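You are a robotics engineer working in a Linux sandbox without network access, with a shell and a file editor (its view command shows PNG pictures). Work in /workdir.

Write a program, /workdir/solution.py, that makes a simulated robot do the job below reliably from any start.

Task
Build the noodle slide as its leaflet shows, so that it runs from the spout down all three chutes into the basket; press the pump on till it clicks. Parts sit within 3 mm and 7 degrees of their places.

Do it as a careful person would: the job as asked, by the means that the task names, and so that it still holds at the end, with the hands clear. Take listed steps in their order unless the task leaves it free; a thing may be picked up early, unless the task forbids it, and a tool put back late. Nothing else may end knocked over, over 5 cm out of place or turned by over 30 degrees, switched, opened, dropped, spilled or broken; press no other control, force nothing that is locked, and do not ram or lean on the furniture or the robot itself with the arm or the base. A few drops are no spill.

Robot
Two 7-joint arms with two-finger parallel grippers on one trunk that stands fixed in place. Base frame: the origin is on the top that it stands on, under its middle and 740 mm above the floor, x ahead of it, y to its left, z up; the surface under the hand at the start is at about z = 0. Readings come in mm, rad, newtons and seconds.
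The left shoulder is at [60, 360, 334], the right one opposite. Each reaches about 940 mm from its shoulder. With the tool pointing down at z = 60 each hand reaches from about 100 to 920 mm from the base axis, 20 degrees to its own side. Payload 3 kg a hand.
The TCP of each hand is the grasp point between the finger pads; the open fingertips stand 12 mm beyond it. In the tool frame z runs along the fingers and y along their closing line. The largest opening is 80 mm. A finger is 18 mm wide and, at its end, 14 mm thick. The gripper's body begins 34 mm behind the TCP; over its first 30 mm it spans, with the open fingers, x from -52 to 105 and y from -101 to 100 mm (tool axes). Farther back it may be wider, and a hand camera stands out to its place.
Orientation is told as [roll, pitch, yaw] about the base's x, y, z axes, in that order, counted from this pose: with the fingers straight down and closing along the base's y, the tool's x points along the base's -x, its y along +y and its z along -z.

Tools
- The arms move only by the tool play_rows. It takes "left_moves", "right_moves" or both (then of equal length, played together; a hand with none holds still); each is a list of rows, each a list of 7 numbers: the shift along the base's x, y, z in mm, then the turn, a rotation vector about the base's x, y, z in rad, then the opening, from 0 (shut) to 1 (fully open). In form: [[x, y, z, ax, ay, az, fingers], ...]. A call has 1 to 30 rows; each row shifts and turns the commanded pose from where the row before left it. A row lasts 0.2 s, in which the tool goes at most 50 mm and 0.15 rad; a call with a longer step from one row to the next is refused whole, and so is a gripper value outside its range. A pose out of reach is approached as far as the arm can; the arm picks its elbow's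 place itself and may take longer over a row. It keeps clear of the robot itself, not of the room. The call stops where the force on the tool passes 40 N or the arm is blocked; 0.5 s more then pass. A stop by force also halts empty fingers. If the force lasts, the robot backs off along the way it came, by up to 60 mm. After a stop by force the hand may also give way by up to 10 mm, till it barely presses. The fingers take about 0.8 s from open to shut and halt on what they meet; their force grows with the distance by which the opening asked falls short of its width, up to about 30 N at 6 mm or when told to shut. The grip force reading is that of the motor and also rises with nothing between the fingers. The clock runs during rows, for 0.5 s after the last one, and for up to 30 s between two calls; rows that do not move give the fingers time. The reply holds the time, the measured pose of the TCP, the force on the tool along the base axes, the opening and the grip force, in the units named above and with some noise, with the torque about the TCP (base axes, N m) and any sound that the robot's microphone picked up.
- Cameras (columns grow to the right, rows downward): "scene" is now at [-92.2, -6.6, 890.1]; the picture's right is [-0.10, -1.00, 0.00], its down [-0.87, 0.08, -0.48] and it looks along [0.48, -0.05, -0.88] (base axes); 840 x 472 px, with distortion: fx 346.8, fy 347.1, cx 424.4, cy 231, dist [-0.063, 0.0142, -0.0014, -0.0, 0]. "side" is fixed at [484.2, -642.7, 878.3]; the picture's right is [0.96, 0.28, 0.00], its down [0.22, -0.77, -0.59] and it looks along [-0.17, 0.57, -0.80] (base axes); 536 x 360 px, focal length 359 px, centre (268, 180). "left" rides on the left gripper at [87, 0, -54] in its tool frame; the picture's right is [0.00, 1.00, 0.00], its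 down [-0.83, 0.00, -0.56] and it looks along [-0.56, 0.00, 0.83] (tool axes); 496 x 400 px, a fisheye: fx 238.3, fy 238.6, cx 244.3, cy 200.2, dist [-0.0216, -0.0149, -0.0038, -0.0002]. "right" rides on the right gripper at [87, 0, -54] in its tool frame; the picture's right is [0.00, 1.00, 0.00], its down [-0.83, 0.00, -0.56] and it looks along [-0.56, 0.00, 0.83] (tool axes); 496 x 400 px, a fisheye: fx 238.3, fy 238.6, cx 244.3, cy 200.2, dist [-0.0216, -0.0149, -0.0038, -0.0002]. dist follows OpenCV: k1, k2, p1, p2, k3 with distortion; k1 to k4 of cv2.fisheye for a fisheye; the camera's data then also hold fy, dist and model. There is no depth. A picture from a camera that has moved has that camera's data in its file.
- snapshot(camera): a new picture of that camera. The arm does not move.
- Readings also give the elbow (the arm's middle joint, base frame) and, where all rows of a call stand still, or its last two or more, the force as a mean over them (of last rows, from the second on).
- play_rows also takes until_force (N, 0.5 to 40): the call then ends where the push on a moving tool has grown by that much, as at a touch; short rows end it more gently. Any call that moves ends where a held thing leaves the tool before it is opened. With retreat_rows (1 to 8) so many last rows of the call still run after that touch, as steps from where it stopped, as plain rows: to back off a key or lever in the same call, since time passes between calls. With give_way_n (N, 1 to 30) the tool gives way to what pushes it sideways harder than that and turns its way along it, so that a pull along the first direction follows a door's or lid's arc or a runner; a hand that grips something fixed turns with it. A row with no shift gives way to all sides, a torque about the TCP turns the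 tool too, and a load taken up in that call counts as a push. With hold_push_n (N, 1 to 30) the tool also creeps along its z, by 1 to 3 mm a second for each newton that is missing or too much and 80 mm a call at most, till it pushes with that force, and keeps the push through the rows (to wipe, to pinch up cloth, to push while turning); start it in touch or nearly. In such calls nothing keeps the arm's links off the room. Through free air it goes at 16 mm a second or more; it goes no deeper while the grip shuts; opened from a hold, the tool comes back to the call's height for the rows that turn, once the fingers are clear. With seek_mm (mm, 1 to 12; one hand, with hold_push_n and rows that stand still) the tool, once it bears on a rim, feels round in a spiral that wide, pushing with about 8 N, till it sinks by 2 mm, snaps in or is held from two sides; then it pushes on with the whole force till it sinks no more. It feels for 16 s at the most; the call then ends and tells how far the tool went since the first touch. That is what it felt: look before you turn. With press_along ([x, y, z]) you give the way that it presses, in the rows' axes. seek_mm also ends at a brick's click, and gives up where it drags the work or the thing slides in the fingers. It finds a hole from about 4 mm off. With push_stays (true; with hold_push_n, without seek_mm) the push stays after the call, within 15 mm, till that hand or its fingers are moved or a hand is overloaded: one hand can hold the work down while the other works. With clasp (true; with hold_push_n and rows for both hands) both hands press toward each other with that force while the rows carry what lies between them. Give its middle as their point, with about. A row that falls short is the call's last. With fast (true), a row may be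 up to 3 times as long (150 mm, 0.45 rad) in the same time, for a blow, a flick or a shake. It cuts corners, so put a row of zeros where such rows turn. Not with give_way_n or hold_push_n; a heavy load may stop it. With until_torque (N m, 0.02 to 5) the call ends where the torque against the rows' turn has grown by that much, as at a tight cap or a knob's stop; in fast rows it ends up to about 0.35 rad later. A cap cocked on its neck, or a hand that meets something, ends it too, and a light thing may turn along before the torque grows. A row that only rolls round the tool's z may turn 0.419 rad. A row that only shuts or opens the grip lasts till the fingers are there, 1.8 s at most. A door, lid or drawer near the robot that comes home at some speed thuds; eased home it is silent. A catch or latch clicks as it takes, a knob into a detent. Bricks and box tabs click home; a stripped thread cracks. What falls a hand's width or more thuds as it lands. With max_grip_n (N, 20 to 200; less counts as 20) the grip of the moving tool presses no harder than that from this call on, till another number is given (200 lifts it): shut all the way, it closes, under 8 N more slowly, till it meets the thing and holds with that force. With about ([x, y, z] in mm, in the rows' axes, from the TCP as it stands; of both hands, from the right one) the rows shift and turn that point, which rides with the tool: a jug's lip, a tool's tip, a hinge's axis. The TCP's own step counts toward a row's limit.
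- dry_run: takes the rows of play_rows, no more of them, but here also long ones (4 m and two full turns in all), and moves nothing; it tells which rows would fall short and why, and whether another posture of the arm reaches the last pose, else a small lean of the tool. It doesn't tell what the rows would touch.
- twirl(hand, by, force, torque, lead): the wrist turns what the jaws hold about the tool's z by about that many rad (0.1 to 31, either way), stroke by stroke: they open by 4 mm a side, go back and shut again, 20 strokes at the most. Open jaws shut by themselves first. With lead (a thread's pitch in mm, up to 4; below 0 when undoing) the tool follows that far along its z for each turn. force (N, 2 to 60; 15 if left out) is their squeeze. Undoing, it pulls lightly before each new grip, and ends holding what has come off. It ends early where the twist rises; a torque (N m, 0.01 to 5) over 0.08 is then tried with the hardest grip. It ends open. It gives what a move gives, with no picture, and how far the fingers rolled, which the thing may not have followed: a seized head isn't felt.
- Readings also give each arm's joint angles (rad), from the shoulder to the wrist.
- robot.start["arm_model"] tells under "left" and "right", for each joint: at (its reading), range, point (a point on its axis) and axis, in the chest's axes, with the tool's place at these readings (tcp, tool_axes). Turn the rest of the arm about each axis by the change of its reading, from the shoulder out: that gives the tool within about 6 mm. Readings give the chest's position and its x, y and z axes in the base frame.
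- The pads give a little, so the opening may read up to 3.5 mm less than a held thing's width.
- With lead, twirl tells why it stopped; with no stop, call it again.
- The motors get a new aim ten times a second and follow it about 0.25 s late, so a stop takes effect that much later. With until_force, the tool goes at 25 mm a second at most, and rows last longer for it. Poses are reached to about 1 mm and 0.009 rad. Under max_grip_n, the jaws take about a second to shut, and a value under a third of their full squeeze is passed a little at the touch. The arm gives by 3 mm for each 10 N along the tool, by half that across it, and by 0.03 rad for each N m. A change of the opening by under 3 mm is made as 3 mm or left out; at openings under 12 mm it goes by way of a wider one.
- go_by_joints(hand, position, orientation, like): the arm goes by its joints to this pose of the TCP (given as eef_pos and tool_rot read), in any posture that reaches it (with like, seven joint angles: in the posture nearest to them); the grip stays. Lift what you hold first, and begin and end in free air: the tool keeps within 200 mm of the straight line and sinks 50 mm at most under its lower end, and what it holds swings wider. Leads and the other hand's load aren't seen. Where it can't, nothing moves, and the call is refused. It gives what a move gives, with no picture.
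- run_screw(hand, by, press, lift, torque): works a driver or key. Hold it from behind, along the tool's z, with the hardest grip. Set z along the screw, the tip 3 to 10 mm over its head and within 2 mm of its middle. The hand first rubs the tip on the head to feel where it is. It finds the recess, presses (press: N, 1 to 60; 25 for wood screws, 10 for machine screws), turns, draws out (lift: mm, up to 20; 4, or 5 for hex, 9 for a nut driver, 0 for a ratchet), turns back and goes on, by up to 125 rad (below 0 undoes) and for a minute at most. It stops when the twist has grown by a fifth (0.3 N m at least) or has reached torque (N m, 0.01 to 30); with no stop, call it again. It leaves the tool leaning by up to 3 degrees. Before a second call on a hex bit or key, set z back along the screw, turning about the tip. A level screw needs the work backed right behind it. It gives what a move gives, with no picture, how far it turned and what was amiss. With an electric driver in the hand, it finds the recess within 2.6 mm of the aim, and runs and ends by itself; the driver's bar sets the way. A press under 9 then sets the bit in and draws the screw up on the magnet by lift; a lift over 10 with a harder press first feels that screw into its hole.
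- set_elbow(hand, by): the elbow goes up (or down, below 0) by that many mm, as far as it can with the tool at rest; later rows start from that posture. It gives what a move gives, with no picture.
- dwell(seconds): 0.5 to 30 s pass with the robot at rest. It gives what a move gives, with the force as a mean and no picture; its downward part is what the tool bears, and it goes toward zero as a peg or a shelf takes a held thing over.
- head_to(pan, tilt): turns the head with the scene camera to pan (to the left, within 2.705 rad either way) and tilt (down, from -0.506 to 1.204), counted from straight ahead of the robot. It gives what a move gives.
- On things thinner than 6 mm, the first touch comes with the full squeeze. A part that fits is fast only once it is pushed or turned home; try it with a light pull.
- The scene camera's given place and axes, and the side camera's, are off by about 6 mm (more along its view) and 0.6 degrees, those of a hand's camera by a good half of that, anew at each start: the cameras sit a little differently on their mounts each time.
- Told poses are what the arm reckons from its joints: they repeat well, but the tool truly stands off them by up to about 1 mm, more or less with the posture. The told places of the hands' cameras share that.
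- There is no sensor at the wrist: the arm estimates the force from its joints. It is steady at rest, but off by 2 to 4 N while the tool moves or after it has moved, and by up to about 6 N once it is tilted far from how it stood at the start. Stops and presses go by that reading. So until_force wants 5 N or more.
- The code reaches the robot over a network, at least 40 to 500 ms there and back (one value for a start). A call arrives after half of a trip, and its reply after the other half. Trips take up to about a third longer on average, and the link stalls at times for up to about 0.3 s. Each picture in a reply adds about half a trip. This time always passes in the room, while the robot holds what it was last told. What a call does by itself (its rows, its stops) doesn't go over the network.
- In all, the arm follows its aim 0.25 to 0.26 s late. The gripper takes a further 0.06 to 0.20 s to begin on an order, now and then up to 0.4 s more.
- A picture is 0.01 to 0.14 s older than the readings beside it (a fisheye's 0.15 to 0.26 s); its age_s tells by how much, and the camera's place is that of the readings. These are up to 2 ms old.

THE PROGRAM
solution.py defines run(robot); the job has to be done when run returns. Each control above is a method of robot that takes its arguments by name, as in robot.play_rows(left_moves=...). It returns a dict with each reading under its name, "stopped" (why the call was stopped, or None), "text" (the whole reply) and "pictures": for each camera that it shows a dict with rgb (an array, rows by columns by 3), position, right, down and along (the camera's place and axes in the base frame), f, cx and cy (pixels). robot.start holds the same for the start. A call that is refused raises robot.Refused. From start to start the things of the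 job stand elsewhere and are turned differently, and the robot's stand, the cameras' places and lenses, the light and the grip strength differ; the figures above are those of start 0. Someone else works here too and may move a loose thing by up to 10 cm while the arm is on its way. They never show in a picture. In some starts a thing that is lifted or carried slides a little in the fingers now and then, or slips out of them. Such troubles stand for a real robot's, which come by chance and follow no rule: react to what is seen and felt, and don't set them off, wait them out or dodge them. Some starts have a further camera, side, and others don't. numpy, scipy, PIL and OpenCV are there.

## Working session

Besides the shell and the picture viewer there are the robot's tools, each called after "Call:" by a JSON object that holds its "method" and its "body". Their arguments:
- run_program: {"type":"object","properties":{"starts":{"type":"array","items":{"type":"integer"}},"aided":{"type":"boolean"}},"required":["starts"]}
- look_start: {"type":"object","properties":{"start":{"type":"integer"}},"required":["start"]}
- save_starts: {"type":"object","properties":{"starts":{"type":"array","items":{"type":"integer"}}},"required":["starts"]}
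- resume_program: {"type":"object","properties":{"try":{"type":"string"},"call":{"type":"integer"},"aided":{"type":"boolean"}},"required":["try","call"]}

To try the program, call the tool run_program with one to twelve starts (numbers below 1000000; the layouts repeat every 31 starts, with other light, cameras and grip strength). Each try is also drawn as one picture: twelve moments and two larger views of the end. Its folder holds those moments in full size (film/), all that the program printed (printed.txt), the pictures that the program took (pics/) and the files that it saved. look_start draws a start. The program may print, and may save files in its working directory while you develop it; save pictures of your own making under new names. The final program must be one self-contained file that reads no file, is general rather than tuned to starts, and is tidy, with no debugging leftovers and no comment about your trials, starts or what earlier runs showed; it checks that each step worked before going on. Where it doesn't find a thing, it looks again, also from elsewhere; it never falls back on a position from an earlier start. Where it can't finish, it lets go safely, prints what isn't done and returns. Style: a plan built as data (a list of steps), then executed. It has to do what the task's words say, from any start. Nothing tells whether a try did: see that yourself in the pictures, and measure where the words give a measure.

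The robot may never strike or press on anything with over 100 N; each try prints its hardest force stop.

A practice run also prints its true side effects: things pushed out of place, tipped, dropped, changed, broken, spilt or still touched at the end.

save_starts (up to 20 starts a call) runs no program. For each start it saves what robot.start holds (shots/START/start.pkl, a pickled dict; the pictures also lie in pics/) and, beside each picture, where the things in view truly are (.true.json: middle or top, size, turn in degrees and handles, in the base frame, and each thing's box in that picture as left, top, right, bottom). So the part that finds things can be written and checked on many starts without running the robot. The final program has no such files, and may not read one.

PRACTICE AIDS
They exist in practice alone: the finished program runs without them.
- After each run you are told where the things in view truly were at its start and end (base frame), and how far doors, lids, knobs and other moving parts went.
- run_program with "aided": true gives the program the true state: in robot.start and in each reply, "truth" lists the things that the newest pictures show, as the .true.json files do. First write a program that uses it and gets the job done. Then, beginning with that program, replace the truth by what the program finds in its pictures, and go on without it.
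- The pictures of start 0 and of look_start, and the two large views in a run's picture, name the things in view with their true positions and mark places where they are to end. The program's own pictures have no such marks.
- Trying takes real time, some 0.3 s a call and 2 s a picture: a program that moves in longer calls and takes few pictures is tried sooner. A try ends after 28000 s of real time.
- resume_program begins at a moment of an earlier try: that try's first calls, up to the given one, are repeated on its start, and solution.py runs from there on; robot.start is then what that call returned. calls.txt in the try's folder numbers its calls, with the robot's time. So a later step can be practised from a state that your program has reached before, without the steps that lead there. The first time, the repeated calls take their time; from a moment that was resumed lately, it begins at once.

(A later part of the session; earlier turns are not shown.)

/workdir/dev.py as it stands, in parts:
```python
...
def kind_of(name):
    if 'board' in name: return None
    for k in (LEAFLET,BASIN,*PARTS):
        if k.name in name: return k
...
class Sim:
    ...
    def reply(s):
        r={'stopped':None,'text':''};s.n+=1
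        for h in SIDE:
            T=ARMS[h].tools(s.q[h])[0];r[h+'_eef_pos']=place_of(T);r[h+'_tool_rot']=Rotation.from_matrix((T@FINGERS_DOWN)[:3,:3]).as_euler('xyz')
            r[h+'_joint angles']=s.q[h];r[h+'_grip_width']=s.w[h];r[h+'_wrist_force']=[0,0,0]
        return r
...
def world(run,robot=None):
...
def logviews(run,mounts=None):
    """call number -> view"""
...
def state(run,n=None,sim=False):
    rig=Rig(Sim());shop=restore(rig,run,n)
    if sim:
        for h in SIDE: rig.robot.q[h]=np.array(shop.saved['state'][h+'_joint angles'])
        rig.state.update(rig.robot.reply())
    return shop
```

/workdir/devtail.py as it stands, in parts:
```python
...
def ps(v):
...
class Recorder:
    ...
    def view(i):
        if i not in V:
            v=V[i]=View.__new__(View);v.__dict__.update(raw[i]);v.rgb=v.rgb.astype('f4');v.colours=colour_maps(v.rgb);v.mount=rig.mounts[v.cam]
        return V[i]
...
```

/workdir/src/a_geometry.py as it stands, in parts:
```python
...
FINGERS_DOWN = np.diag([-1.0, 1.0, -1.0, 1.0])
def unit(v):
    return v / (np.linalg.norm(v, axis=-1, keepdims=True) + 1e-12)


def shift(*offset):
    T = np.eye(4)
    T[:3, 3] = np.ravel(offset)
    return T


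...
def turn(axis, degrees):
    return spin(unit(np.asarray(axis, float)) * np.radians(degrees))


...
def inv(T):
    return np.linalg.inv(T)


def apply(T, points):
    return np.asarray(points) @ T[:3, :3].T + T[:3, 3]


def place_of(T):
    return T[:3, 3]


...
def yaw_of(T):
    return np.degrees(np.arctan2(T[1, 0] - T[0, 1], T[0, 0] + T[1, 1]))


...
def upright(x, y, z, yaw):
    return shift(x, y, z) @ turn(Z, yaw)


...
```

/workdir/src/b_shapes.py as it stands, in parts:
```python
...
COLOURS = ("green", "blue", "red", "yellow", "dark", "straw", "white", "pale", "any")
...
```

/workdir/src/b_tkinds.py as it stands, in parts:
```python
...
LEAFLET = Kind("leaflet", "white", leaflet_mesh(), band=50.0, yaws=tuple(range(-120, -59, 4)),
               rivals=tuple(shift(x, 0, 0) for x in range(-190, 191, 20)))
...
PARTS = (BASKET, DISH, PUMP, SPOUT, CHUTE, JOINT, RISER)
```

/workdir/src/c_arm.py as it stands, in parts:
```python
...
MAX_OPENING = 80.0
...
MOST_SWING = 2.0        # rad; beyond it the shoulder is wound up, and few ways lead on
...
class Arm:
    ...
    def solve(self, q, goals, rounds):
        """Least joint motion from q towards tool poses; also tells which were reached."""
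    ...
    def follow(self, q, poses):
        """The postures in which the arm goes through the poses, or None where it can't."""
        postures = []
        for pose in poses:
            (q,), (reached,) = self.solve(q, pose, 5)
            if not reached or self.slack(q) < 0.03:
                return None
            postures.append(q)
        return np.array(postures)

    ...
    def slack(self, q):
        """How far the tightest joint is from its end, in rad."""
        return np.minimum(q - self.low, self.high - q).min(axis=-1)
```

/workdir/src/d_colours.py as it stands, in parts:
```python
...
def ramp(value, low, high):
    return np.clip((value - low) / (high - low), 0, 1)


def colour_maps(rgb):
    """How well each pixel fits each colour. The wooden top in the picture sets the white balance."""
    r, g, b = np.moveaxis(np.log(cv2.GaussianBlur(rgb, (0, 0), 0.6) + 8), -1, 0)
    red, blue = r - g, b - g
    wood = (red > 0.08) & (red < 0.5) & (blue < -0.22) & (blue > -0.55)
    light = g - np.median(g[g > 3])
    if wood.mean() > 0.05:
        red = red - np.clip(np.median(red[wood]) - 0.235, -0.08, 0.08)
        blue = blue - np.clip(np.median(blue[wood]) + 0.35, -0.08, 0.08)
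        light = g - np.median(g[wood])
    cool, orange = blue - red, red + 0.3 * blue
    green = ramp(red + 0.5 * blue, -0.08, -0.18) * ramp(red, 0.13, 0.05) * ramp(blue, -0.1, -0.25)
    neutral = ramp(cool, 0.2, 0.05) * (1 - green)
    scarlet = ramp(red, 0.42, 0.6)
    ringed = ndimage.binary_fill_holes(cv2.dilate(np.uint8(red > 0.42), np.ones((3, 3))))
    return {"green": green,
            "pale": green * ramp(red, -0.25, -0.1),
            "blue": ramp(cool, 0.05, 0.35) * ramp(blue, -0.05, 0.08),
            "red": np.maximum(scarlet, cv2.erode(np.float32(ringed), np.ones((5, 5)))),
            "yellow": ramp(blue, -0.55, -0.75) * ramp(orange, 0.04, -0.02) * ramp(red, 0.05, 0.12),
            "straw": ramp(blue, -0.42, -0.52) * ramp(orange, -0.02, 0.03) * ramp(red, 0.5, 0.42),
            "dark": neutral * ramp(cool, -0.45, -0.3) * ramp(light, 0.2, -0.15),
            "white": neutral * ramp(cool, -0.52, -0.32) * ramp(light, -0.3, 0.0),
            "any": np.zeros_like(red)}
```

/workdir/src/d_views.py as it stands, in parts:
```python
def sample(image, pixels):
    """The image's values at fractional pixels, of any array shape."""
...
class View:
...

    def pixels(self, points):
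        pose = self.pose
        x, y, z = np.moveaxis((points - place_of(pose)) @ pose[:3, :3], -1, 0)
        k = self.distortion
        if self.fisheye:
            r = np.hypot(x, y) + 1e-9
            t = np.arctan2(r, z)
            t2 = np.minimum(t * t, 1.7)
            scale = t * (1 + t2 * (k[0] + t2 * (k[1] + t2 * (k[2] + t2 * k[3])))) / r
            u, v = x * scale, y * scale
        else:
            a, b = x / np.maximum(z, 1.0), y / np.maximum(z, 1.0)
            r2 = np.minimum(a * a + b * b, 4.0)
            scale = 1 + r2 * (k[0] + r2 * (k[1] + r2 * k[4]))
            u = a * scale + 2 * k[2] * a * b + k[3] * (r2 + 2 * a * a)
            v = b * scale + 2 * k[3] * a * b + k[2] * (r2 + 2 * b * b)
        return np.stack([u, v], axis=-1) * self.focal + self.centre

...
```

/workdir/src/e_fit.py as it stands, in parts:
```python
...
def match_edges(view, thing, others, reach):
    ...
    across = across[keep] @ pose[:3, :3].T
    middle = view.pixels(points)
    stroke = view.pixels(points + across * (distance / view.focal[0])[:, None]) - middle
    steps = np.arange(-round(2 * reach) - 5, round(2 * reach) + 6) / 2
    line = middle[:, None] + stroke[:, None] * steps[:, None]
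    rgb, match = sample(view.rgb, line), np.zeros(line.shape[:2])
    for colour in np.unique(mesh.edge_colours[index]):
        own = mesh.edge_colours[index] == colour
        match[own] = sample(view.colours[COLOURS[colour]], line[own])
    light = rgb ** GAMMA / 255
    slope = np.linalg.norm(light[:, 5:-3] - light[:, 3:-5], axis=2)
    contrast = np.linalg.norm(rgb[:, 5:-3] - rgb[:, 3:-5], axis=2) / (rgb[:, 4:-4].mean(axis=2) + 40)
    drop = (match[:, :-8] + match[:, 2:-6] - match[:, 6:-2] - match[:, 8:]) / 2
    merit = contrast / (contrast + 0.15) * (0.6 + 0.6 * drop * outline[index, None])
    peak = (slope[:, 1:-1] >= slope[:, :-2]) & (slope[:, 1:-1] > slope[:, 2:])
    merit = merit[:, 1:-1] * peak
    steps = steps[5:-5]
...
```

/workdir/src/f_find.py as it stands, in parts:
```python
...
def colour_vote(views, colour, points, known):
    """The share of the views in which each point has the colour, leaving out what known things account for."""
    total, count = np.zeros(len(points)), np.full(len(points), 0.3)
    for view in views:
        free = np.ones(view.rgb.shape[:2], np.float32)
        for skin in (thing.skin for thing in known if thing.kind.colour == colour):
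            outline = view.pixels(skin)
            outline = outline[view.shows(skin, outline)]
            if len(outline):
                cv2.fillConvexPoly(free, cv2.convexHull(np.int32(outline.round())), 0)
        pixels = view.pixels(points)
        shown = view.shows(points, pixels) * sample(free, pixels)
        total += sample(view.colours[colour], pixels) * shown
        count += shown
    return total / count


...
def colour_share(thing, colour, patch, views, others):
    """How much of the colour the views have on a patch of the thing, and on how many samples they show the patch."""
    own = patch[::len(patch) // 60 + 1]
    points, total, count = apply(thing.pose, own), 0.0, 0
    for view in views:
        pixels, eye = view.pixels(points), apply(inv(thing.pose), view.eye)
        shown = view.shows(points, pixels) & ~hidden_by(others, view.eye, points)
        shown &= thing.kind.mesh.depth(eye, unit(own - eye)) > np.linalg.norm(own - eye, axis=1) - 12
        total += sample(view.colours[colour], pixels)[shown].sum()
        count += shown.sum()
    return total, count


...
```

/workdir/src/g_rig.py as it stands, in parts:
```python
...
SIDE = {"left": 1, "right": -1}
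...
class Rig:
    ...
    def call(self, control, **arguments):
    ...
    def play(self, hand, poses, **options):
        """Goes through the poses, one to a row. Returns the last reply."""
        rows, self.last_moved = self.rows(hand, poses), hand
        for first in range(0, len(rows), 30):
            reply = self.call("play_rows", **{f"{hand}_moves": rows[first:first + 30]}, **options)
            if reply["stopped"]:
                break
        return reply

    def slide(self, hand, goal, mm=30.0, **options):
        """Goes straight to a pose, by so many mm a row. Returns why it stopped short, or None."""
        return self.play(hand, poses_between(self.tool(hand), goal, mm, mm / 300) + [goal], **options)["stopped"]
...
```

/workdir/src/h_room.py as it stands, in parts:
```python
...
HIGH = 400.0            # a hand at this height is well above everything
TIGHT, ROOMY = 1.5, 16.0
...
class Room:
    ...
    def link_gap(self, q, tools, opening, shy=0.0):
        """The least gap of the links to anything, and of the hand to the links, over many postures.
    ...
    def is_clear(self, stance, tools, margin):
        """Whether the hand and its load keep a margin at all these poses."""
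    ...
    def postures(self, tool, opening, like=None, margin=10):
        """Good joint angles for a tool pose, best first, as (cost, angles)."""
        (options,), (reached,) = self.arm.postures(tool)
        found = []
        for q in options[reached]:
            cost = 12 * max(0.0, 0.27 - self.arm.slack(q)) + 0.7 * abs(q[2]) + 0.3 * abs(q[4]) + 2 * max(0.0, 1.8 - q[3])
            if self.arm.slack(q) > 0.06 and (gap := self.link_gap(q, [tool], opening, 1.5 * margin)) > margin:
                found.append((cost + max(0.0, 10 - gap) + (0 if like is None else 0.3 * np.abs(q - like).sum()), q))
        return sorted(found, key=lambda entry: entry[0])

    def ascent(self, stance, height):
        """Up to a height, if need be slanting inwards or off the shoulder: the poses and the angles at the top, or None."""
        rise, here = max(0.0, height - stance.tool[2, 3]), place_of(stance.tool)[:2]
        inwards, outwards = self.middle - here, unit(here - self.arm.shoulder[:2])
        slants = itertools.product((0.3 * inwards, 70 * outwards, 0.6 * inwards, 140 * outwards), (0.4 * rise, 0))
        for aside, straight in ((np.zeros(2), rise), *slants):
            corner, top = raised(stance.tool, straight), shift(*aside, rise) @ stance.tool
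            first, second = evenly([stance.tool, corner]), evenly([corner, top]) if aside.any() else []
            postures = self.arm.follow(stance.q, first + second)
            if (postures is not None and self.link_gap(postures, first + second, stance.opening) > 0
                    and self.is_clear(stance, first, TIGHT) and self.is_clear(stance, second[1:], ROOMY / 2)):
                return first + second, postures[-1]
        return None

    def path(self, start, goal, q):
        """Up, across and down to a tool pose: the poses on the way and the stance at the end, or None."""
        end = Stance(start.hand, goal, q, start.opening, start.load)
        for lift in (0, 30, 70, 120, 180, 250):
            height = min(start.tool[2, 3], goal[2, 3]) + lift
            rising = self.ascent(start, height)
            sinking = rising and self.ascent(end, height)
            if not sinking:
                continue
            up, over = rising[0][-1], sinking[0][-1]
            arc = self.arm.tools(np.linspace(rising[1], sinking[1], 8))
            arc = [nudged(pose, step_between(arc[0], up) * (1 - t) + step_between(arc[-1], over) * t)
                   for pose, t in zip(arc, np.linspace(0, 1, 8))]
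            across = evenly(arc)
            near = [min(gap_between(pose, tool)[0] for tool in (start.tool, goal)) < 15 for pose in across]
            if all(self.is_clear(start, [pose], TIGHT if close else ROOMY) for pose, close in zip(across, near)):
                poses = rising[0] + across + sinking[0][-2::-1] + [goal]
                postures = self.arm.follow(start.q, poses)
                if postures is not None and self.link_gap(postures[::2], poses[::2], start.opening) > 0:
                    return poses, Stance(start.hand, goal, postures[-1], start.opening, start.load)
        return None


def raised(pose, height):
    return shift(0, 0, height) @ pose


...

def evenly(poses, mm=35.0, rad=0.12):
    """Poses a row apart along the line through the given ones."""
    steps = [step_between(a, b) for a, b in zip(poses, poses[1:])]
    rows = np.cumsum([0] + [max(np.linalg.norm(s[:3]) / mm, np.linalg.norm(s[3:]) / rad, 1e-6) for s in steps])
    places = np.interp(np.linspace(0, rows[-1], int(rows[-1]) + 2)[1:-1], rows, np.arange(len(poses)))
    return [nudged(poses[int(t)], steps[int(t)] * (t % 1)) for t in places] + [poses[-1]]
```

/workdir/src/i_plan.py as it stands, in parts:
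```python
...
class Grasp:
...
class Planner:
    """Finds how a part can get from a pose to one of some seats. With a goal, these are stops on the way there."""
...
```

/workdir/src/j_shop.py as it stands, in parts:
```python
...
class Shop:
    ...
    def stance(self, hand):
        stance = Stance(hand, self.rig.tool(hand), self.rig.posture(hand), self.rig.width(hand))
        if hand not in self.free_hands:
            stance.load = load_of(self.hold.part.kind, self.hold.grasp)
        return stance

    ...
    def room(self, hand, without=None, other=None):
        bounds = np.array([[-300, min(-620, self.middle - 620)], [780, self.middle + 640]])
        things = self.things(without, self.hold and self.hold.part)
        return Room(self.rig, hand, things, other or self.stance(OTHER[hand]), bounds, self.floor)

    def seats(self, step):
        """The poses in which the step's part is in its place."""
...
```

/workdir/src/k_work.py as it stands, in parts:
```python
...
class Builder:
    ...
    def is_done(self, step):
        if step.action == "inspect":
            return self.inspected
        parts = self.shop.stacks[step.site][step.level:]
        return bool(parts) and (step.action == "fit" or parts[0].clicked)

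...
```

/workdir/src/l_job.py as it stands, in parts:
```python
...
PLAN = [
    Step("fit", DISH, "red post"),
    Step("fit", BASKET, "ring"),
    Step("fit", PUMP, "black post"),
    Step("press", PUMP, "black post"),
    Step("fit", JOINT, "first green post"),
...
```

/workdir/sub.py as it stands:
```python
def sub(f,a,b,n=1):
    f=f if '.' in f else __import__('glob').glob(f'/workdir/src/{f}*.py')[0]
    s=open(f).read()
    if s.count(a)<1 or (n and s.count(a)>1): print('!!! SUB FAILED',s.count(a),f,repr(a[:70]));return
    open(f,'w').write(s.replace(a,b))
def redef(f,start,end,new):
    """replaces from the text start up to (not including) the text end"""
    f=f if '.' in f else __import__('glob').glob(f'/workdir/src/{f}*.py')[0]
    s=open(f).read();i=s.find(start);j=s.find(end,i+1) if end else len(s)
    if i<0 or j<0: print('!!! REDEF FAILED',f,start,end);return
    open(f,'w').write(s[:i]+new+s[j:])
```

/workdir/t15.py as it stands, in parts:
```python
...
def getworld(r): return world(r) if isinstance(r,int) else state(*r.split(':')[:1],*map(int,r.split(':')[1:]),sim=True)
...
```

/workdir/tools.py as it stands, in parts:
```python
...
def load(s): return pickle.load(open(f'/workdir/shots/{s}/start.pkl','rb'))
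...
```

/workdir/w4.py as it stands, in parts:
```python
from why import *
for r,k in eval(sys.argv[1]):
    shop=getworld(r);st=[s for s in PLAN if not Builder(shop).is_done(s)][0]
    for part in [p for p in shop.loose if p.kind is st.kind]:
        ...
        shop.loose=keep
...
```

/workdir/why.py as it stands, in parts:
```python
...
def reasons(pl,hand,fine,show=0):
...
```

```bash
cd /workdir && export OMP_NUM_THREADS=1 OPENBLAS_NUM_THREADS=1; cat why.py t15.py | head -70; time python w4.py "[('022_start98:135',0),('022_start99:481',0),('022_start100:113',0),('022_start104:494',0)]"; grep -h "left the" runs/022*/notes.txt
```

```text
from t15 import *
from why2 import gaps
def reasons(pl,hand,fine,show=0):
    C=collections.Counter();room=pl.rooms[hand];part=pl.part;n=0
    for grasp in grasps_of(pl.kind,part.pose,fine):
        tool=part.pose@grasp.tool;tilt=tilt_of(tool@FINGERS_DOWN)
        if tilt>=62: continue
        short=depth_in_floor(pl.kind,part.pose,grasp)/-tool[2,2]
        if short>=5: C['floor']+=1;continue
        grasp=replace(grasp,tool=backed(grasp.tool,short));tool=part.pose@grasp.tool;o=grasp.opening
        coming=[backed(tool,d) for d in (15,30,50,STAND_OFF)];going=[raised(tool,z) for z in (20,40,LIFT)]
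        if not fits_round(pl.kind,grasp): C['self']+=1;continue
        if room.hand_gap(tool,o)<2: C['gap']+=1;continue
        if any(room.hand_gap(t,o)<2 for t in coming+going): C['gapway']+=1;continue
        (Q,),(ok,)=room.arm.postures(tool)
        if not ok.any(): C['noIK']+=1;continue
        if not room.postures(tool,o,margin=0 if fine else 10):
            C['links']+=1;q=max(Q[ok],key=lambda q:min(room.arm.slack(q)*100-6,room.link_gap(q,[tool],o)))
            if n<show: n+=1;print('    ',ps(tool),'lean %.0f'%grasp.lean,q,'slack %.2f'%room.arm.slack(q),gaps(room,q,tool,o))
            continue
        p=pl.pick_by(hand,grasp,0 if fine else 10)
        if not p: C['follow']+=1;continue
        if not pl.can_get_to(p): C['ascent']+=1;continue
        C['ok lean%.0f'%(round(grasp.lean/15)*15)]+=1
    return dict(C)
if __name__=='__main__':
  for r,k in eval(sys.argv[1]):
    shop,B,st=upto(r,k)
    for part in [p for p in shop.loose if p.kind is st.kind]:
        pl=Planner(shop,part,part.pose,shop.seats(st));print(r,st,ps(part.pose),part.middle.round())
        for hand in SIDE: print('  ',hand,reasons(pl,hand,True,int(sys.argv[2]) if len(sys.argv)>2 else 0))
from dev import *
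STEPS=[s for s in PLAN if s.action=='fit']
def getworld(r): return world(r) if isinstance(r,int) else state(*r.split(':')[:1],*map(int,r.split(':')[1:]),sim=True)
def upto(r,k):
    shop=getworld(r);B=Builder(shop)
    for st in STEPS[:k]:
        if B.is_done(st): continue
        part=min([p for p in shop.loose if p.kind is st.kind],key=lambda part: tilt_of(part.pose) // 10 * 1000 + np.linalg.norm(part.middle - shop.basin.middle))
        shop.loose.remove(part);part.pose=shop.seats(st)[0];shop.stacks[st.site].append(part)
    return shop,B,STEPS[k]
022_start98:135 fit pump (black post) (272.0 -319.9 29.8 y60.8 t91.9) [ 300. -310.   29.] [('joint', [273.0, -272.0, 36.0]), ('joint', [205.0, -315.0, 36.0]), ('joint', [265.0, -338.0, 36.0]), ('joint', [219.0, -218.0, 36.0])]
   left {'floor': 1402, 'gap': 486, 'self': 14}
   right {'floor': 1402, 'gap': 486, 'self': 14}
   alone left {'floor': 1402, 'ok lean45': 15, 'ok lean30': 3, 'links': 108, 'follow': 17, 'ok lean90': 109, 'ok lean75': 100, 'ok lean60': 92, 'ok lean105': 37, 'self': 14, 'noIK': 5}
   alone right {'floor': 1402, 'ok lean45': 15, 'ok lean30': 3, 'noIK': 66, 'links': 99, 'follow': 171, 'ok lean75': 31, 'ok lean60': 87, 'ascent': 7, 'self': 14, 'ok lean90': 7}
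022_start99:481 fit chute (third green post) (372.2 -12.0 10.1 y-90.5 t28.3) [364.  -3.  32.] [('basin', [378.0, 106.0, 24.0]), ('joint', [307.0, 69.0, 63.0]), ('chute', [307.0, 68.0, 102.0]), ('joint', [393.0, 15.0, 63.0]), ('joint', [393.0, 16.0, 105.0]), ('chute', [395.0, 16.0, 144.0])]
   left {'floor': 104, 'gap': 224, 'self': 4}
   right {'floor': 104, 'gap': 224, 'self': 4}
   alone left {'floor': 104, 'gap': 224, 'self': 4}
   alone right {'floor': 104, 'gap': 224, 'self': 4}
022_start100:113 fit pump (black post) (243.4 -361.3 28.7 y147.8 t90.4) [ 218. -347.   28.] [('joint', [266.0, -292.0, 36.0]), ('joint', [244.0, -419.0, 36.0])]
   left {'floor': 1437, 'links': 177, 'gap': 270, 'ok lean90': 3, 'follow': 2, 'ok lean105': 3, 'self': 12, 'noIK': 2}
   right {'floor': 1437, 'noIK': 91, 'gap': 270, 'links': 92, 'ascent': 3, 'follow': 1, 'self': 12}
   alone left {'floor': 1437, 'links': 315, 'noIK': 62, 'follow': 14, 'ok lean105': 38, 'ok lean90': 26, 'ok lean75': 1, 'self': 12, 'ok lean120': 1}
   alone right {'floor': 1437, 'noIK': 153, 'links': 263, 'follow': 18, 'ok lean120': 6, 'ok lean135': 12, 'ascent': 4, 'self': 12, 'ok lean90': 1}
022_start104:494 fit spout (black post) (121.7 234.5 15.6 y170.3 t92.0) [104. 251.  11.] []
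   left {'floor': 467, 'self': 7, 'noIK': 28, 'links': 38}
   right {'floor': 467, 'self': 7, 'links': 66}
   alone left {'floor': 467, 'self': 7, 'noIK': 28, 'links': 38}
   alone right {'floor': 467, 'self': 7, 'links': 66}
55    stop: stopped in row 8 (right hand): the held thing left the tool; the commanded pose is now the
55 TROUBLE the right hand ended 198 mm and 85 degrees short (stopped in row 8 (right hand): the held thing left the tool; the commanded pose is now the measured one)
467    stop: stopped in row 11 (right hand): the held thing left the tool; the commanded pose is now th
467 TROUBLE the right hand ended 478 mm and 166 degrees short (stopped in row 11 (right hand): the held thing left the tool; the commanded pose is now the measured one)
277    stop: stopped in row 16 (left hand): the held thing left the tool; the commanded pose is now the
277 TROUBLE the left hand ended 192 mm and 20 degrees short (stopped in row 16 (left hand): the held thing left the tool; the commanded pose is now the measured one)
393    stop: stopped in row 8 (right hand): the held thing left the tool; the commanded pose is now the
393 TROUBLE the right hand ended 485 mm and 4 degrees short (stopped in row 8 (right hand): the held thing left the tool; the commanded pose is now the measured one)
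481    stop: stopped in row 5 (right hand): the held thing left the tool; the commanded pose is now the
481 TROUBLE the right hand ended 221 mm and 96 degrees short (stopped in row 5 (right hand): the held thing left the tool; the commanded pose is now the measured one)
112    stop: stopped in row 12 (right hand): the held thing left the tool; the commanded pose is now th
real	0m40.731s
user	0m40.267s
sys	0m0.380s
```

```bash
cd /workdir && export OMP_NUM_THREADS=1 OPENBLAS_NUM_THREADS=1; cat > x1.py <<'EOF'
from why import *
def pinches(kind, pose):
    """Rough grasps, good enough to shift a part: wherever it is narrow enough between two even sides."""
    skin, found = apply(pose, kind.mesh.skin), []
    for yaw, pitch, roll in itertools.product(range(0, 360, 15), (0, 20, -20, 40, -40, 55, -55), (0, 25, -25)):
        axes = turn(Z, yaw) @ turn(Y, pitch) @ turn(X, roll) @ FINGERS_DOWN
        x, y, z = (skin @ axes[:3, :3]).T
        for middle, depth in itertools.product(np.arange(x.min(), x.max(), max(6.0, np.ptp(x) / 10)), (10, 17, 24)):
            aside = np.abs(x - middle)
            tip = z[aside < 9].min() + depth
            within, around = y[(aside < 8) & (z < tip - 1) & (z > tip - 19)], y[(aside < 12) & (z < tip + 3)]
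            if len(within) > 8 and 3 < np.ptp(within) > np.ptp(around) - 2 and np.ptp(around) < MAX_OPENING - 10:
                tool = inv(pose) @ axes @ shift(middle, (around.min() + around.max()) / 2, tip - 12)
                found.append(Grasp(tool, np.ptp(within), round(np.ptp(around)) + 10.0, 0.0))
    return found
if __name__=='__main__':
  import why
  for r in eval(sys.argv[1]):
    shop=getworld(r);st=[s for s in PLAN if not Builder(shop).is_done(s)][0]
    for part in [p for p in shop.loose if p.kind is st.kind]:
        t0=time.time();G=pinches(part.kind,part.pose);print(r,st,ps(part.pose),len(G),time.time()-t0)
        why.grasps_of=lambda k,p,f:G
        pl=Planner(shop,part,part.pose,shop.seats(st))
        for hand in SIDE: print('  ',hand,reasons(pl,hand,True,0),time.time()-t0)
EOF
(python x1.py "['022_start98:135','022_start99:481']" & python x1.py "['022_start100:113','022_start104:494']"; wait)
```

```text
022_start98:135 fit pump (black post) (272.0 -319.9 29.8 y60.8 t91.9) 2531 0.4707350730895996
   left {'ok lean90': 59, 'gap': 1378, 'noIK': 42, 'ok lean75': 30, 'ok lean60': 12, 'floor': 982, 'follow': 3, 'links': 1, 'ascent': 5, 'gapway': 13, 'ok lean105': 6} 5.687250137329102
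   right {'follow': 66, 'gap': 1378, 'ok lean90': 14, 'ok lean75': 40, 'ok lean60': 11, 'floor': 982, 'links': 27, 'gapway': 13} 10.097230911254883
022_start99:481 fit chute (third green post) (372.2 -12.0 10.1 y-90.5 t28.3) 1628 0.5120739936828613
   left {'floor': 430, 'ok lean60': 88, 'links': 23, 'noIK': 2, 'gap': 752, 'self': 176, 'ascent': 14, 'ok lean45': 28, 'gapway': 10, 'ok lean75': 92, 'ok lean30': 6, 'ok lean90': 6, 'follow': 1} 7.6748785972595215
   right {'floor': 430, 'ok lean60': 81, 'noIK': 28, 'gap': 752, 'self': 176, 'ok lean75': 93, 'ok lean30': 11, 'ok lean45': 19, 'gapway': 10, 'ascent': 4, 'links': 7, 'follow': 10, 'ok lean90': 7} 14.399028539657593
022_start100:113 fit pump (black post) (243.4 -361.3 28.7 y147.8 t90.4) 2585 0.4745311737060547
   left {'links': 656, 'gap': 783, 'floor': 996, 'ok lean120': 15, 'noIK': 78, 'ok lean90': 32, 'ok lean105': 14, 'gapway': 3, 'ok lean75': 6, 'follow': 2} 8.238710641860962
   right {'links': 485, 'gap': 783, 'floor': 996, 'noIK': 304, 'follow': 5, 'gapway': 3, 'ok lean105': 2, 'ok lean120': 4, 'ok lean135': 3} 17.8003830909729
022_start104:494 fit spout (black post) (121.7 234.5 15.6 y170.3 t92.0) 3958 0.4354133605957031
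   left {'links': 528, 'floor': 3059, 'noIK': 346, 'self': 1, 'gapway': 15, 'gap': 7, 'ok lean135': 1, 'ok lean150': 1} 9.656450033187866
   right {'links': 853, 'floor': 3059, 'self': 1, 'gapway': 15, 'gap': 7, 'ok lean120': 6, 'ok lean105': 7, 'noIK': 10} 14.927901029586792
```

```bash
cd /workdir && export OMP_NUM_THREADS=1 OPENBLAS_NUM_THREADS=1; cat > x2.py <<'EOF'
from dev import *
import json
for s in range(31):
    T=json.load(open(glob.glob(f'shots/{s}/pics/*scene*.true.json')[0]))
    if s==0: print([t for t in (T if isinstance(T,list) else T['things']) if 'board' in t['name']])
    shop=world(s);b=shop.basin
    d=min((np.hypot(*np.maximum(np.abs(apply(inv(b.pose),p.skin)[:,:2])-[134.6,109.2],0).T).min(),p.kind.name) for p in shop.loose if p.kind in PARTS)
    L=[p for p in shop.loose if p.kind is LEAFLET][0].skin
    print(s,b.middle[:2].round(),'near %.0f %s'%d,'leaflet',(L.min(0)[:2]-[0,b.middle[1]]).round(),(L.max(0)[:2]-[0,b.middle[1]]).round(),[(round(t['middle'][0]),round(t['middle'][1]-b.middle[1])) for t in (T if isinstance(T,list) else T['things']) if 'board' in t['name']])
EOF
python x2.py
```

```text
[{'name': 'bamboo joint board', 'centre': [355.0, -315.0, 11.0], 'size': [270.0, 310.0, 22.0], 'yaw': -90.0, 'tilt': 0, 'foot_top_z': [0.0, 22.0], 'box': [461, 189, 573, 292]}]Traceback (most recent call last):
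  File "/workdir/x2.py", line 9, in <module>
    print(s,b.middle[:2].round(),'near %.0f %s'%d,'leaflet',(L.min(0)[:2]-[0,b.middle[1]]).round(),(L.max(0)[:2]-[0,b.middle[1]]).round(),[(round(t['middle'][0]),round(t['middle'][1]-b.middle[1])) for t in (T if isinstance(T,list) else T['things']) if 'board' in t['name']])
                                                                                                                                                  ~^^^^^^^^^^
KeyError: 'middle'
```

```bash
cd /workdir && export OMP_NUM_THREADS=1 OPENBLAS_NUM_THREADS=1; sed -i "s/t\['middle'\]/t['centre']/g" x2.py; python x2.py | cut -c1-150
```

```text
[{'name': 'bamboo joint board', 'centre': [355.0, -315.0, 11.0], 'size': [270.0, 310.0, 22.0], 'yaw': -90.0, 'tilt': 0, 'foot_top_z': [0.0, 22.0], 'bo
0 [367.  -3.] near 47 basket leaflet [558. -86.] [734. 342.] [(355, -312)]Traceback (most recent call last):
  File "/workdir/x2.py", line 6, in <module>
    shop=world(s);b=shop.basin
  File "/workdir/dev.py", line 52, in world
    if isinstance(run,int): th,M=pickle.load(open('/workdir/ref.pkl','rb'))[run]
                                 ~~~~~~~~~~~~~~~~~~~~~~~~~~~~~~~~~~~~~~~~~~^^^^^
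KeyError: 1
```

View /workdir/start0/pics/000_scene.png

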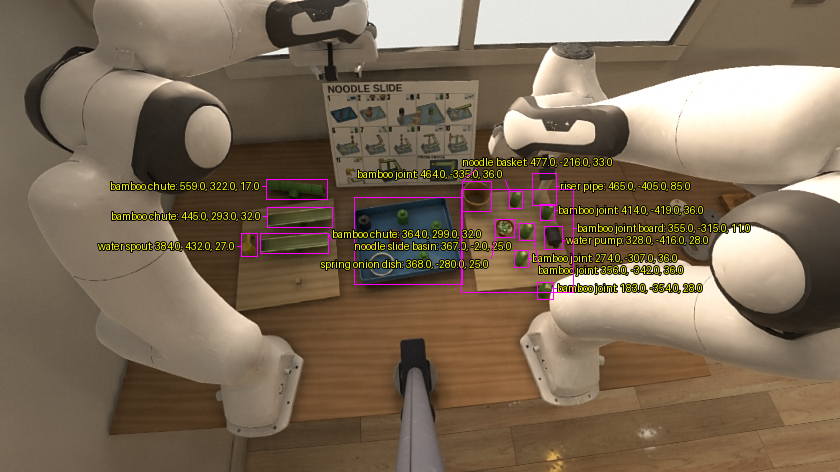

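```bash
cd /workdir && export OMP_NUM_THREADS=1 OPENBLAS_NUM_THREADS=1; cat > x2.py <<'EOF'
from dev import *
import json
R=pickle.load(open('ref.pkl','rb'));print(sorted(R))
for s in range(31):
    T={}
    for f in glob.glob(f'shots/{s}/pics/*.true.json'):
        J=json.load(open(f))
        for t in (J if isinstance(J,list) else J['things']): T[t['name'],tuple(t.get('centre',t.get('top',[0]))) ]=t
    b=[t for t in T.values() if 'basin' in t['name']][0]['centre']
    line=f'{s} {b[:2]} '+' '.join('%s(%.0f %.0f y%.0f)'%(t['name'][:8],t['centre'][0],t['centre'][1]-b[1],t['yaw']) for t in T.values() if not kind_of(t['name']) or kind_of(t['name']) is LEAFLET)
    if s in R:
        shop=world(s);b=shop.basin
        line+=' near %.0f %s'%min((np.hypot(*np.maximum(np.abs(apply(inv(b.pose),p.skin)[:,:2])-[134.6,109.2],0).T).min(),p.kind.name) for p in shop.loose if p.kind in PARTS)
    print(line)
EOF
python x2.py | cut -c1-170
```

```text
[0, 3, 5, 6, 9, 11, 14, 18, 21, 23, 24, 30]
0 [367.0, -2.0] bamboo j(355 -313 y-90) near 47 basket
1 [388.0, 103.0] noodle s(644 19 y-86)
2 [357.0, 196.0] chute bo(343 304 y-88)
3 [355.0, -10.0] noodle s(633 -14 y-92) near 19 chute
4 [355.0, 190.0] noodle s(645 28 y-86)
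5 [323.0, 93.0] noodle s(650 -45 y-94) near 39 joint
6 [378.0, 106.0] bamboo j(355 -321 y-90) near 0 joint
7 [369.0, -5.0] bamboo j(355 -310 y-90)
8 [360.0, 195.0] chute bo(362 310 y-92)
9 [339.0, 153.0] noodle s(651 68 y-92) near 0 joint
10 [380.0, 173.0] noodle s(660 36 y-88)
11 [366.0, 94.0] noodle s(662 -88 y-88) near 41 spout
12 [367.0, 74.0] noodle s(653 12 y-92)
13 [363.0, 100.0] noodle s(638 -54 y-90)
14 [350.0, 95.0] noodle s(658 40 y-88) near 0 joint
15 [376.0, -31.0] noodle s(650 6 y-93)
16 [390.0, -4.0] noodle s(632 9 y-90)
17 [317.0, 82.0] noodle s(658 6 y-89)
18 [388.0, 282.0] noodle s(647 -19 y-91) near 88 chute
19 [329.0, 259.0] noodle s(649 -3 y-84)
20 [312.0, 100.0] noodle s(656 9 y-93)
21 [303.0, -14.0] noodle s(638 17 y-89) near 25 basket
22 [343.0, -6.0] noodle s(648 -13 y-87)
23 [343.0, 194.0] noodle s(650 -19 y-87) near 38 chute
24 [345.0, 200.0] noodle s(638 55 y-84) near 0 joint
25 [321.0, 135.0] noodle s(655 11 y-92)
26 [291.0, 150.0] noodle s(604 14 y-87)
27 [349.0, 105.0] noodle s(635 21 y-90)
28 [373.0, 175.0] bamboo j(355 -290 y-90)
29 [375.0, 86.0] bamboo j(346 -307 y-85)
30 [374.0, -28.0] noodle s(641 82 y-82) near 34 chute
```

```bash
cd /workdir && export OMP_NUM_THREADS=1 OPENBLAS_NUM_THREADS=1; cat > x3.py <<'EOF'
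import pickle,glob
for f in sorted(glob.glob('runs/02[0-2]*/log.pkl')):
    S,L,*_=pickle.load(open(f,'rb'))
    for i,(n,k,r) in enumerate(L):
        if not isinstance(r,str) and 'left the tool' in str(r.get('stopped')):
            h='left' if 'left_moves' in k else 'right'
            print(f[5:18],i+1,[(n2[:5],round(r2.get(h+'_grip_width',-1),1)) for n2,k2,r2 in L[i-1:i+5] if not isinstance(r2,str)])
EOF
python x3.py; grep -n "blind climb\|can't get up" -m3 -B6 runs/022_start94/notes.txt | cut -c1-170 | head -30
```

```text
020_start42/l 351 [('snaps', -1), ('play_', 0.0), ('dwell', 0.0), ('play_', 0.0), ('go_by', 0.0), ('play_', 0.0)]
020_start67/l 351 [('snaps', -1), ('play_', 0.0), ('dwell', 0.0), ('play_', 0.0), ('go_by', 0.0), ('play_', 0.0)]
020_start67/l 520 [('play_', 0.0), ('dwell', 0.0), ('play_', 0.0), ('go_by', 0.0), ('play_', 0.0)]
022_start100/ 55 [('snaps', -1), ('play_', 0.0), ('dwell', 0.0), ('play_', 0.0), ('go_by', 0.0), ('play_', 0.0)]
022_start102/ 467 [('snaps', -1), ('play_', 0.0), ('dwell', 0.0), ('play_', 0.0), ('go_by', 0.0), ('play_', 0.0)]
022_start104/ 277 [('snaps', -1), ('play_', 0.0), ('dwell', 0.0), ('play_', 0.0), ('go_by', 0.0), ('go_by', 0.0)]
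022_start104/ 393 [('snaps', -1), ('play_', 0.0), ('dwell', 0.0), ('play_', 0.0), ('go_by', 0.0), ('play_', 0.0)]
022_start104/ 481 [('snaps', -1), ('play_', 0.0), ('dwell', 0.0), ('play_', 0.0), ('go_by', 0.0), ('play_', 0.0)]
022_start98/l 112 [('play_', 39.4), ('play_', 23.8), ('snaps', -1), ('play_', 0.0), ('play_', 0.0), ('go_by', 0.0)]
45-93    placed <-0.2 -0.5 0.0|0.7 0.3 -0.3> 0.30
46-93 STEP fit pump (black post) 0
47-93 effort 4
48-93 pick right (402.6 -241.4 29.3 y-134.7 t90.0) (373.7 -271.8 31.1 y46.5 t30.0) 60.00
49-98    loose seen <0.6 -3.2 -0.5|0.6 -0.1 3.9> 0.25 3.55
50-98 TROUBLE the pump is not where it was
51:98    blind climb right (349.2 -297.1 92.4 y46.6 t30.0) [-0.2 -0.1 0.5 3.0 2.1 0.4 -2.6]
52:99 TROUBLE the right hand can't get up
53:99    blind climb right (349.9 -297.3 279.7 y46.6 t30.0) [0.9 -0.7 -0.7 2.7 2.9 -0.6 -3.5]
```

```bash
cd /workdir && export OMP_NUM_THREADS=1 OPENBLAS_NUM_THREADS=1; cp -r src src_022; cat > ed.py <<'EOF'
from sub import *
# memory
sub('d_colours','''    return {"green": green,
            "pale": green * ramp(red, -0.25, -0.1),
            "blue": ramp(cool, 0.05, 0.35) * ramp(blue, -0.05, 0.08),
            "red": np.maximum(scarlet, cv2.erode(np.float32(ringed), np.ones((5, 5)))),
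            "yellow": ramp(blue, -0.55, -0.75) * ramp(orange, 0.04, -0.02) * ramp(red, 0.05, 0.12),
            "straw": ramp(blue, -0.42, -0.52) * ramp(orange, -0.02, 0.03) * ramp(red, 0.5, 0.42),
            "dark": neutral * ramp(cool, -0.45, -0.3) * ramp(light, 0.2, -0.15),
            "white": neutral * ramp(cool, -0.52, -0.32) * ramp(light, -0.3, 0.0),
            "any": np.zeros_like(red)}
''','''    maps = {"green": green,
            "pale": green * ramp(red, -0.25, -0.1),
            "blue": ramp(cool, 0.05, 0.35) * ramp(blue, -0.05, 0.08),
            "red": np.maximum(scarlet, cv2.erode(np.float32(ringed), np.ones((5, 5)))),
            "yellow": ramp(blue, -0.55, -0.75) * ramp(orange, 0.04, -0.02) * ramp(red, 0.05, 0.12),
            "straw": ramp(blue, -0.42, -0.52) * ramp(orange, -0.02, 0.03) * ramp(red, 0.5, 0.42),
            "dark": neutral * ramp(cool, -0.45, -0.3) * ramp(light, 0.2, -0.15),
            "white": neutral * ramp(cool, -0.52, -0.32) * ramp(light, -0.3, 0.0),
            "any": np.zeros_like(red)}
    return {colour: np.uint8(np.round(255 * match)) for colour, match in maps.items()}
''')
sub('d_colours','each colour. The wooden','each colour, up to 255. The wooden')
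sub('d_views','''    def pixels(self, points):''','''    def match(self, colour, pixels):
        """How well the picture fits a colour at these pixels, from 0 to 1."""
        return sample(self.colours[colour], pixels) / np.float32(255)

    def pixels(self, points):''')
sub('e_fit','sample(view.colours[COLOURS[colour]], line[own])','view.match(COLOURS[colour], line[own])')
sub('f_find','sample(view.colours[colour], pixels) * shown','view.match(colour, pixels) * shown')
sub('f_find','sample(view.colours[colour], pixels)[shown]','view.match(colour, pixels)[shown]')
# a lost hold
sub('g_rig','''            if reply["stopped"]:
                break
        return reply
''','''            if reply["stopped"]:
                break
        if "left the tool" in str(reply["stopped"]):    # the fingers have yet to shut, and the part to come to rest
            self.call("dwell", seconds=3)
        return reply
''')
# postures
sub('h_room','''            cost = 12 * max(0.0, 0.27 - self.arm.slack(q)) + 0.7 * abs(q[2]) + 0.3 * abs(q[4]) + 2 * max(0.0, 1.8 - q[3])
            if self.arm.slack(q) > 0.06 and (gap := self.link_gap(q, [tool], opening, 1.5 * margin)) > margin:
                found.append((cost + max(0.0, 10 - gap) + (0 if like is None else 0.3 * np.abs(q - like).sum()), q))
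''','''            if self.arm.slack(q) > 0.06 and (gap := self.link_gap(q, [tool], opening, 1.5 * margin)) > margin:
                change = 0 if like is None else 0.3 * np.abs(q - like).sum()
                found.append((self.arm.strain(q) + max(0.0, 10 - gap) + change, q))
''')
sub('c_arm','''        return np.minimum(q - self.low, self.high - q).min(axis=-1)
''','''        return np.minimum(q - self.low, self.high - q).min(axis=-1)

    def strain(self, q):
        """How awkward a posture is: near a joint's end, with the elbow swung out, or stretched."""
        return (12 * max(0.0, 0.27 - self.slack(q)) + 0.7 * abs(q[2]) + 4 * max(0.0, abs(q[2]) - 0.9)
                + 0.3 * abs(q[4]) + 2 * max(0.0, 1.8 - q[3]))
''')
sub('c_arm','''        """The postures in which the arm goes through the poses, or None where it can't."""
        postures = []
        for pose in poses:
            (q,), (reached,) = self.solve(q, pose, 5)
            if not reached or self.slack(q) < 0.03:
''','''        """The postures in which the arm goes through the poses, or None where it can't or would wind itself up."""
        postures, most_swing = [], max(MOST_SWING, abs(q[2]) + 0.3)
        for pose in poses:
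            (q,), (reached,) = self.solve(q, pose, 5)
            if not reached or self.slack(q) < 0.03 or abs(q[2]) > most_swing:
''')
redef('h_room','    def ascent(self','    def path(self','''    def ascent(self, stance, height, righting=False):
        """Up to a height, if need be slanting inwards or off the shoulder: the poses and the angles at the top, or None."""
        rise, here = max(0.0, height - stance.tool[2, 3]), place_of(stance.tool)[:2]
        inwards, outwards = self.middle - here, unit(here - self.arm.shoulder[:2])
        slants = itertools.product((0.3 * inwards, 70 * outwards, 0.6 * inwards, 140 * outwards), (0.4 * rise, 0))
        for aside, straight in ((np.zeros(2), rise), *slants):
            corner, top = raised(stance.tool, straight), shift(*aside, rise) @ (righted(stance.tool) if righting else stance.tool)
            first, second = evenly([stance.tool, corner]), evenly([corner, top]) if aside.any() or righting else []
            postures = self.arm.follow(stance.q, first + second)
            if (postures is not None and self.link_gap(postures, first + second, stance.opening) > 0
                    and self.is_clear(stance, first, TIGHT) and self.is_clear(stance, second[1:], ROOMY / 2)):
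                return first + second, postures[-1]
        return None

''')
sub('h_room','''def evenly(poses''','''def righted(tool):
    """The tool pose with the fingers straight down."""
    return upright(*place_of(tool), yaw_of(tool @ FINGERS_DOWN)) @ FINGERS_DOWN


def evenly(poses''')
EOF
python ed.py; grep -n "\.colours\[" *.py | head; cat > x4.py <<'EOF'
from t15 import *
shop=state('022_start94',93,sim=True);V=logviews('022_start94')
shop.rig.state.update(V[98].state);st=shop.stance('right');room=shop.room('right');print(st.q,room.arm.low,room.arm.high)
for r in (False,True):
    w=room.ascent(st,HIGH,r);print(r,w and (ps(w[0][-1]),w[1]))
rise=HIGH-st.tool[2,3]
P=evenly([st.tool,raised(st.tool,rise)]);q=st.q
for p in P:
    (q,),ok=room.arm.solve(q,p,5);print(ps(p),q,ok,room.link_gap(q,[p],54).round())
EOF
python x4.py
```

```text
ed.py:26:        return sample(self.colours[colour], pixels) / np.float32(255)
ed.py:29:sub('e_fit','sample(view.colours[COLOURS[colour]], line[own])','view.match(COLOURS[colour], line[own])')
ed.py:30:sub('f_find','sample(view.colours[colour], pixels) * shown','view.match(colour, pixels) * shown')
ed.py:31:sub('f_find','sample(view.colours[colour], pixels)[shown]','view.match(colour, pixels)[shown]')
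solution.py:753:        match[own] = sample(view.colours[COLOURS[colour]], line[own])
solution.py:850:        total += sample(view.colours[colour], pixels) * shown
solution.py:898:        total += sample(view.colours[colour], pixels)[shown].sum()
t26.py:9:    ims+=[crop(v,[t],size=280)];v.rgb=np.dstack([v.colours['straw']*190]*3);ims+=[crop(v,[t],size=280)]
t36.py:10:    c=v.pixels(t.middle).astype(int);a=np.pad(v.rgb.astype('u1'),((70,70),(70,70),(0,0)))[c[1]:c[1]+140,c[0]:c[0]+140];b=np.pad((v.colours['white']*255).astype('u1'),70)[c[1]:c[1]+140,c[0]:c[0]+140]
t4.py:8:        ims+=[up(c(v.rgb).astype('u1'),1.7),up((c(v.colours['white'])*255).astype('u1'),1.7)]
[-0.21 -0.1   0.5   2.95  2.13  0.35 -2.6 ] [-2.86 -1.73 -2.86  0.1  -2.86 -0.58 -3.65] [2.86 1.73 2.86 3.04 2.86 3.12 2.08]
False None
True None
(349.2 -297.1 126.6 y46.6 t30.0) [-0.14 -0.3   0.49  3.03  1.88  0.37 -2.26] [ True] 49.0
(349.2 -297.1 160.8 y46.6 t30.0) [ 0.92 -0.43 -0.59  3.04  1.72  0.   -2.2 ] [False] 17.0
(349.2 -297.1 194.9 y46.6 t30.0) [ 1.37 -0.92 -1.02  2.93  1.92 -0.57 -2.56] [ True] -66.0
(349.2 -297.1 229.1 y46.6 t30.0) [ 1.28 -0.87 -0.91  2.83  2.22 -0.58 -2.84] [ True] -54.0
(349.2 -297.1 263.3 y46.6 t30.0) [ 1.11 -0.77 -0.81  2.72  2.57 -0.58 -3.2 ] [ True] -29.0
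(349.2 -297.1 297.5 y46.6 t30.0) [ 0.91 -0.69 -0.69  2.65  2.86 -0.58 -3.51] [False] 1.0
(349.2 -297.1 331.6 y46.6 t30.0) [ 0.87 -0.73 -0.61  2.65  2.86 -0.58 -3.47] [False] 1.0
(349.2 -297.1 365.8 y46.6 t30.0) [ 0.83 -0.76 -0.54  2.63  2.86 -0.58 -3.44] [False] 2.0
(349.2 -297.1 400.0 y46.6 t30.0) [ 0.81 -0.79 -0.49  2.61  2.86 -0.58 -3.41] [False] 1.0
```

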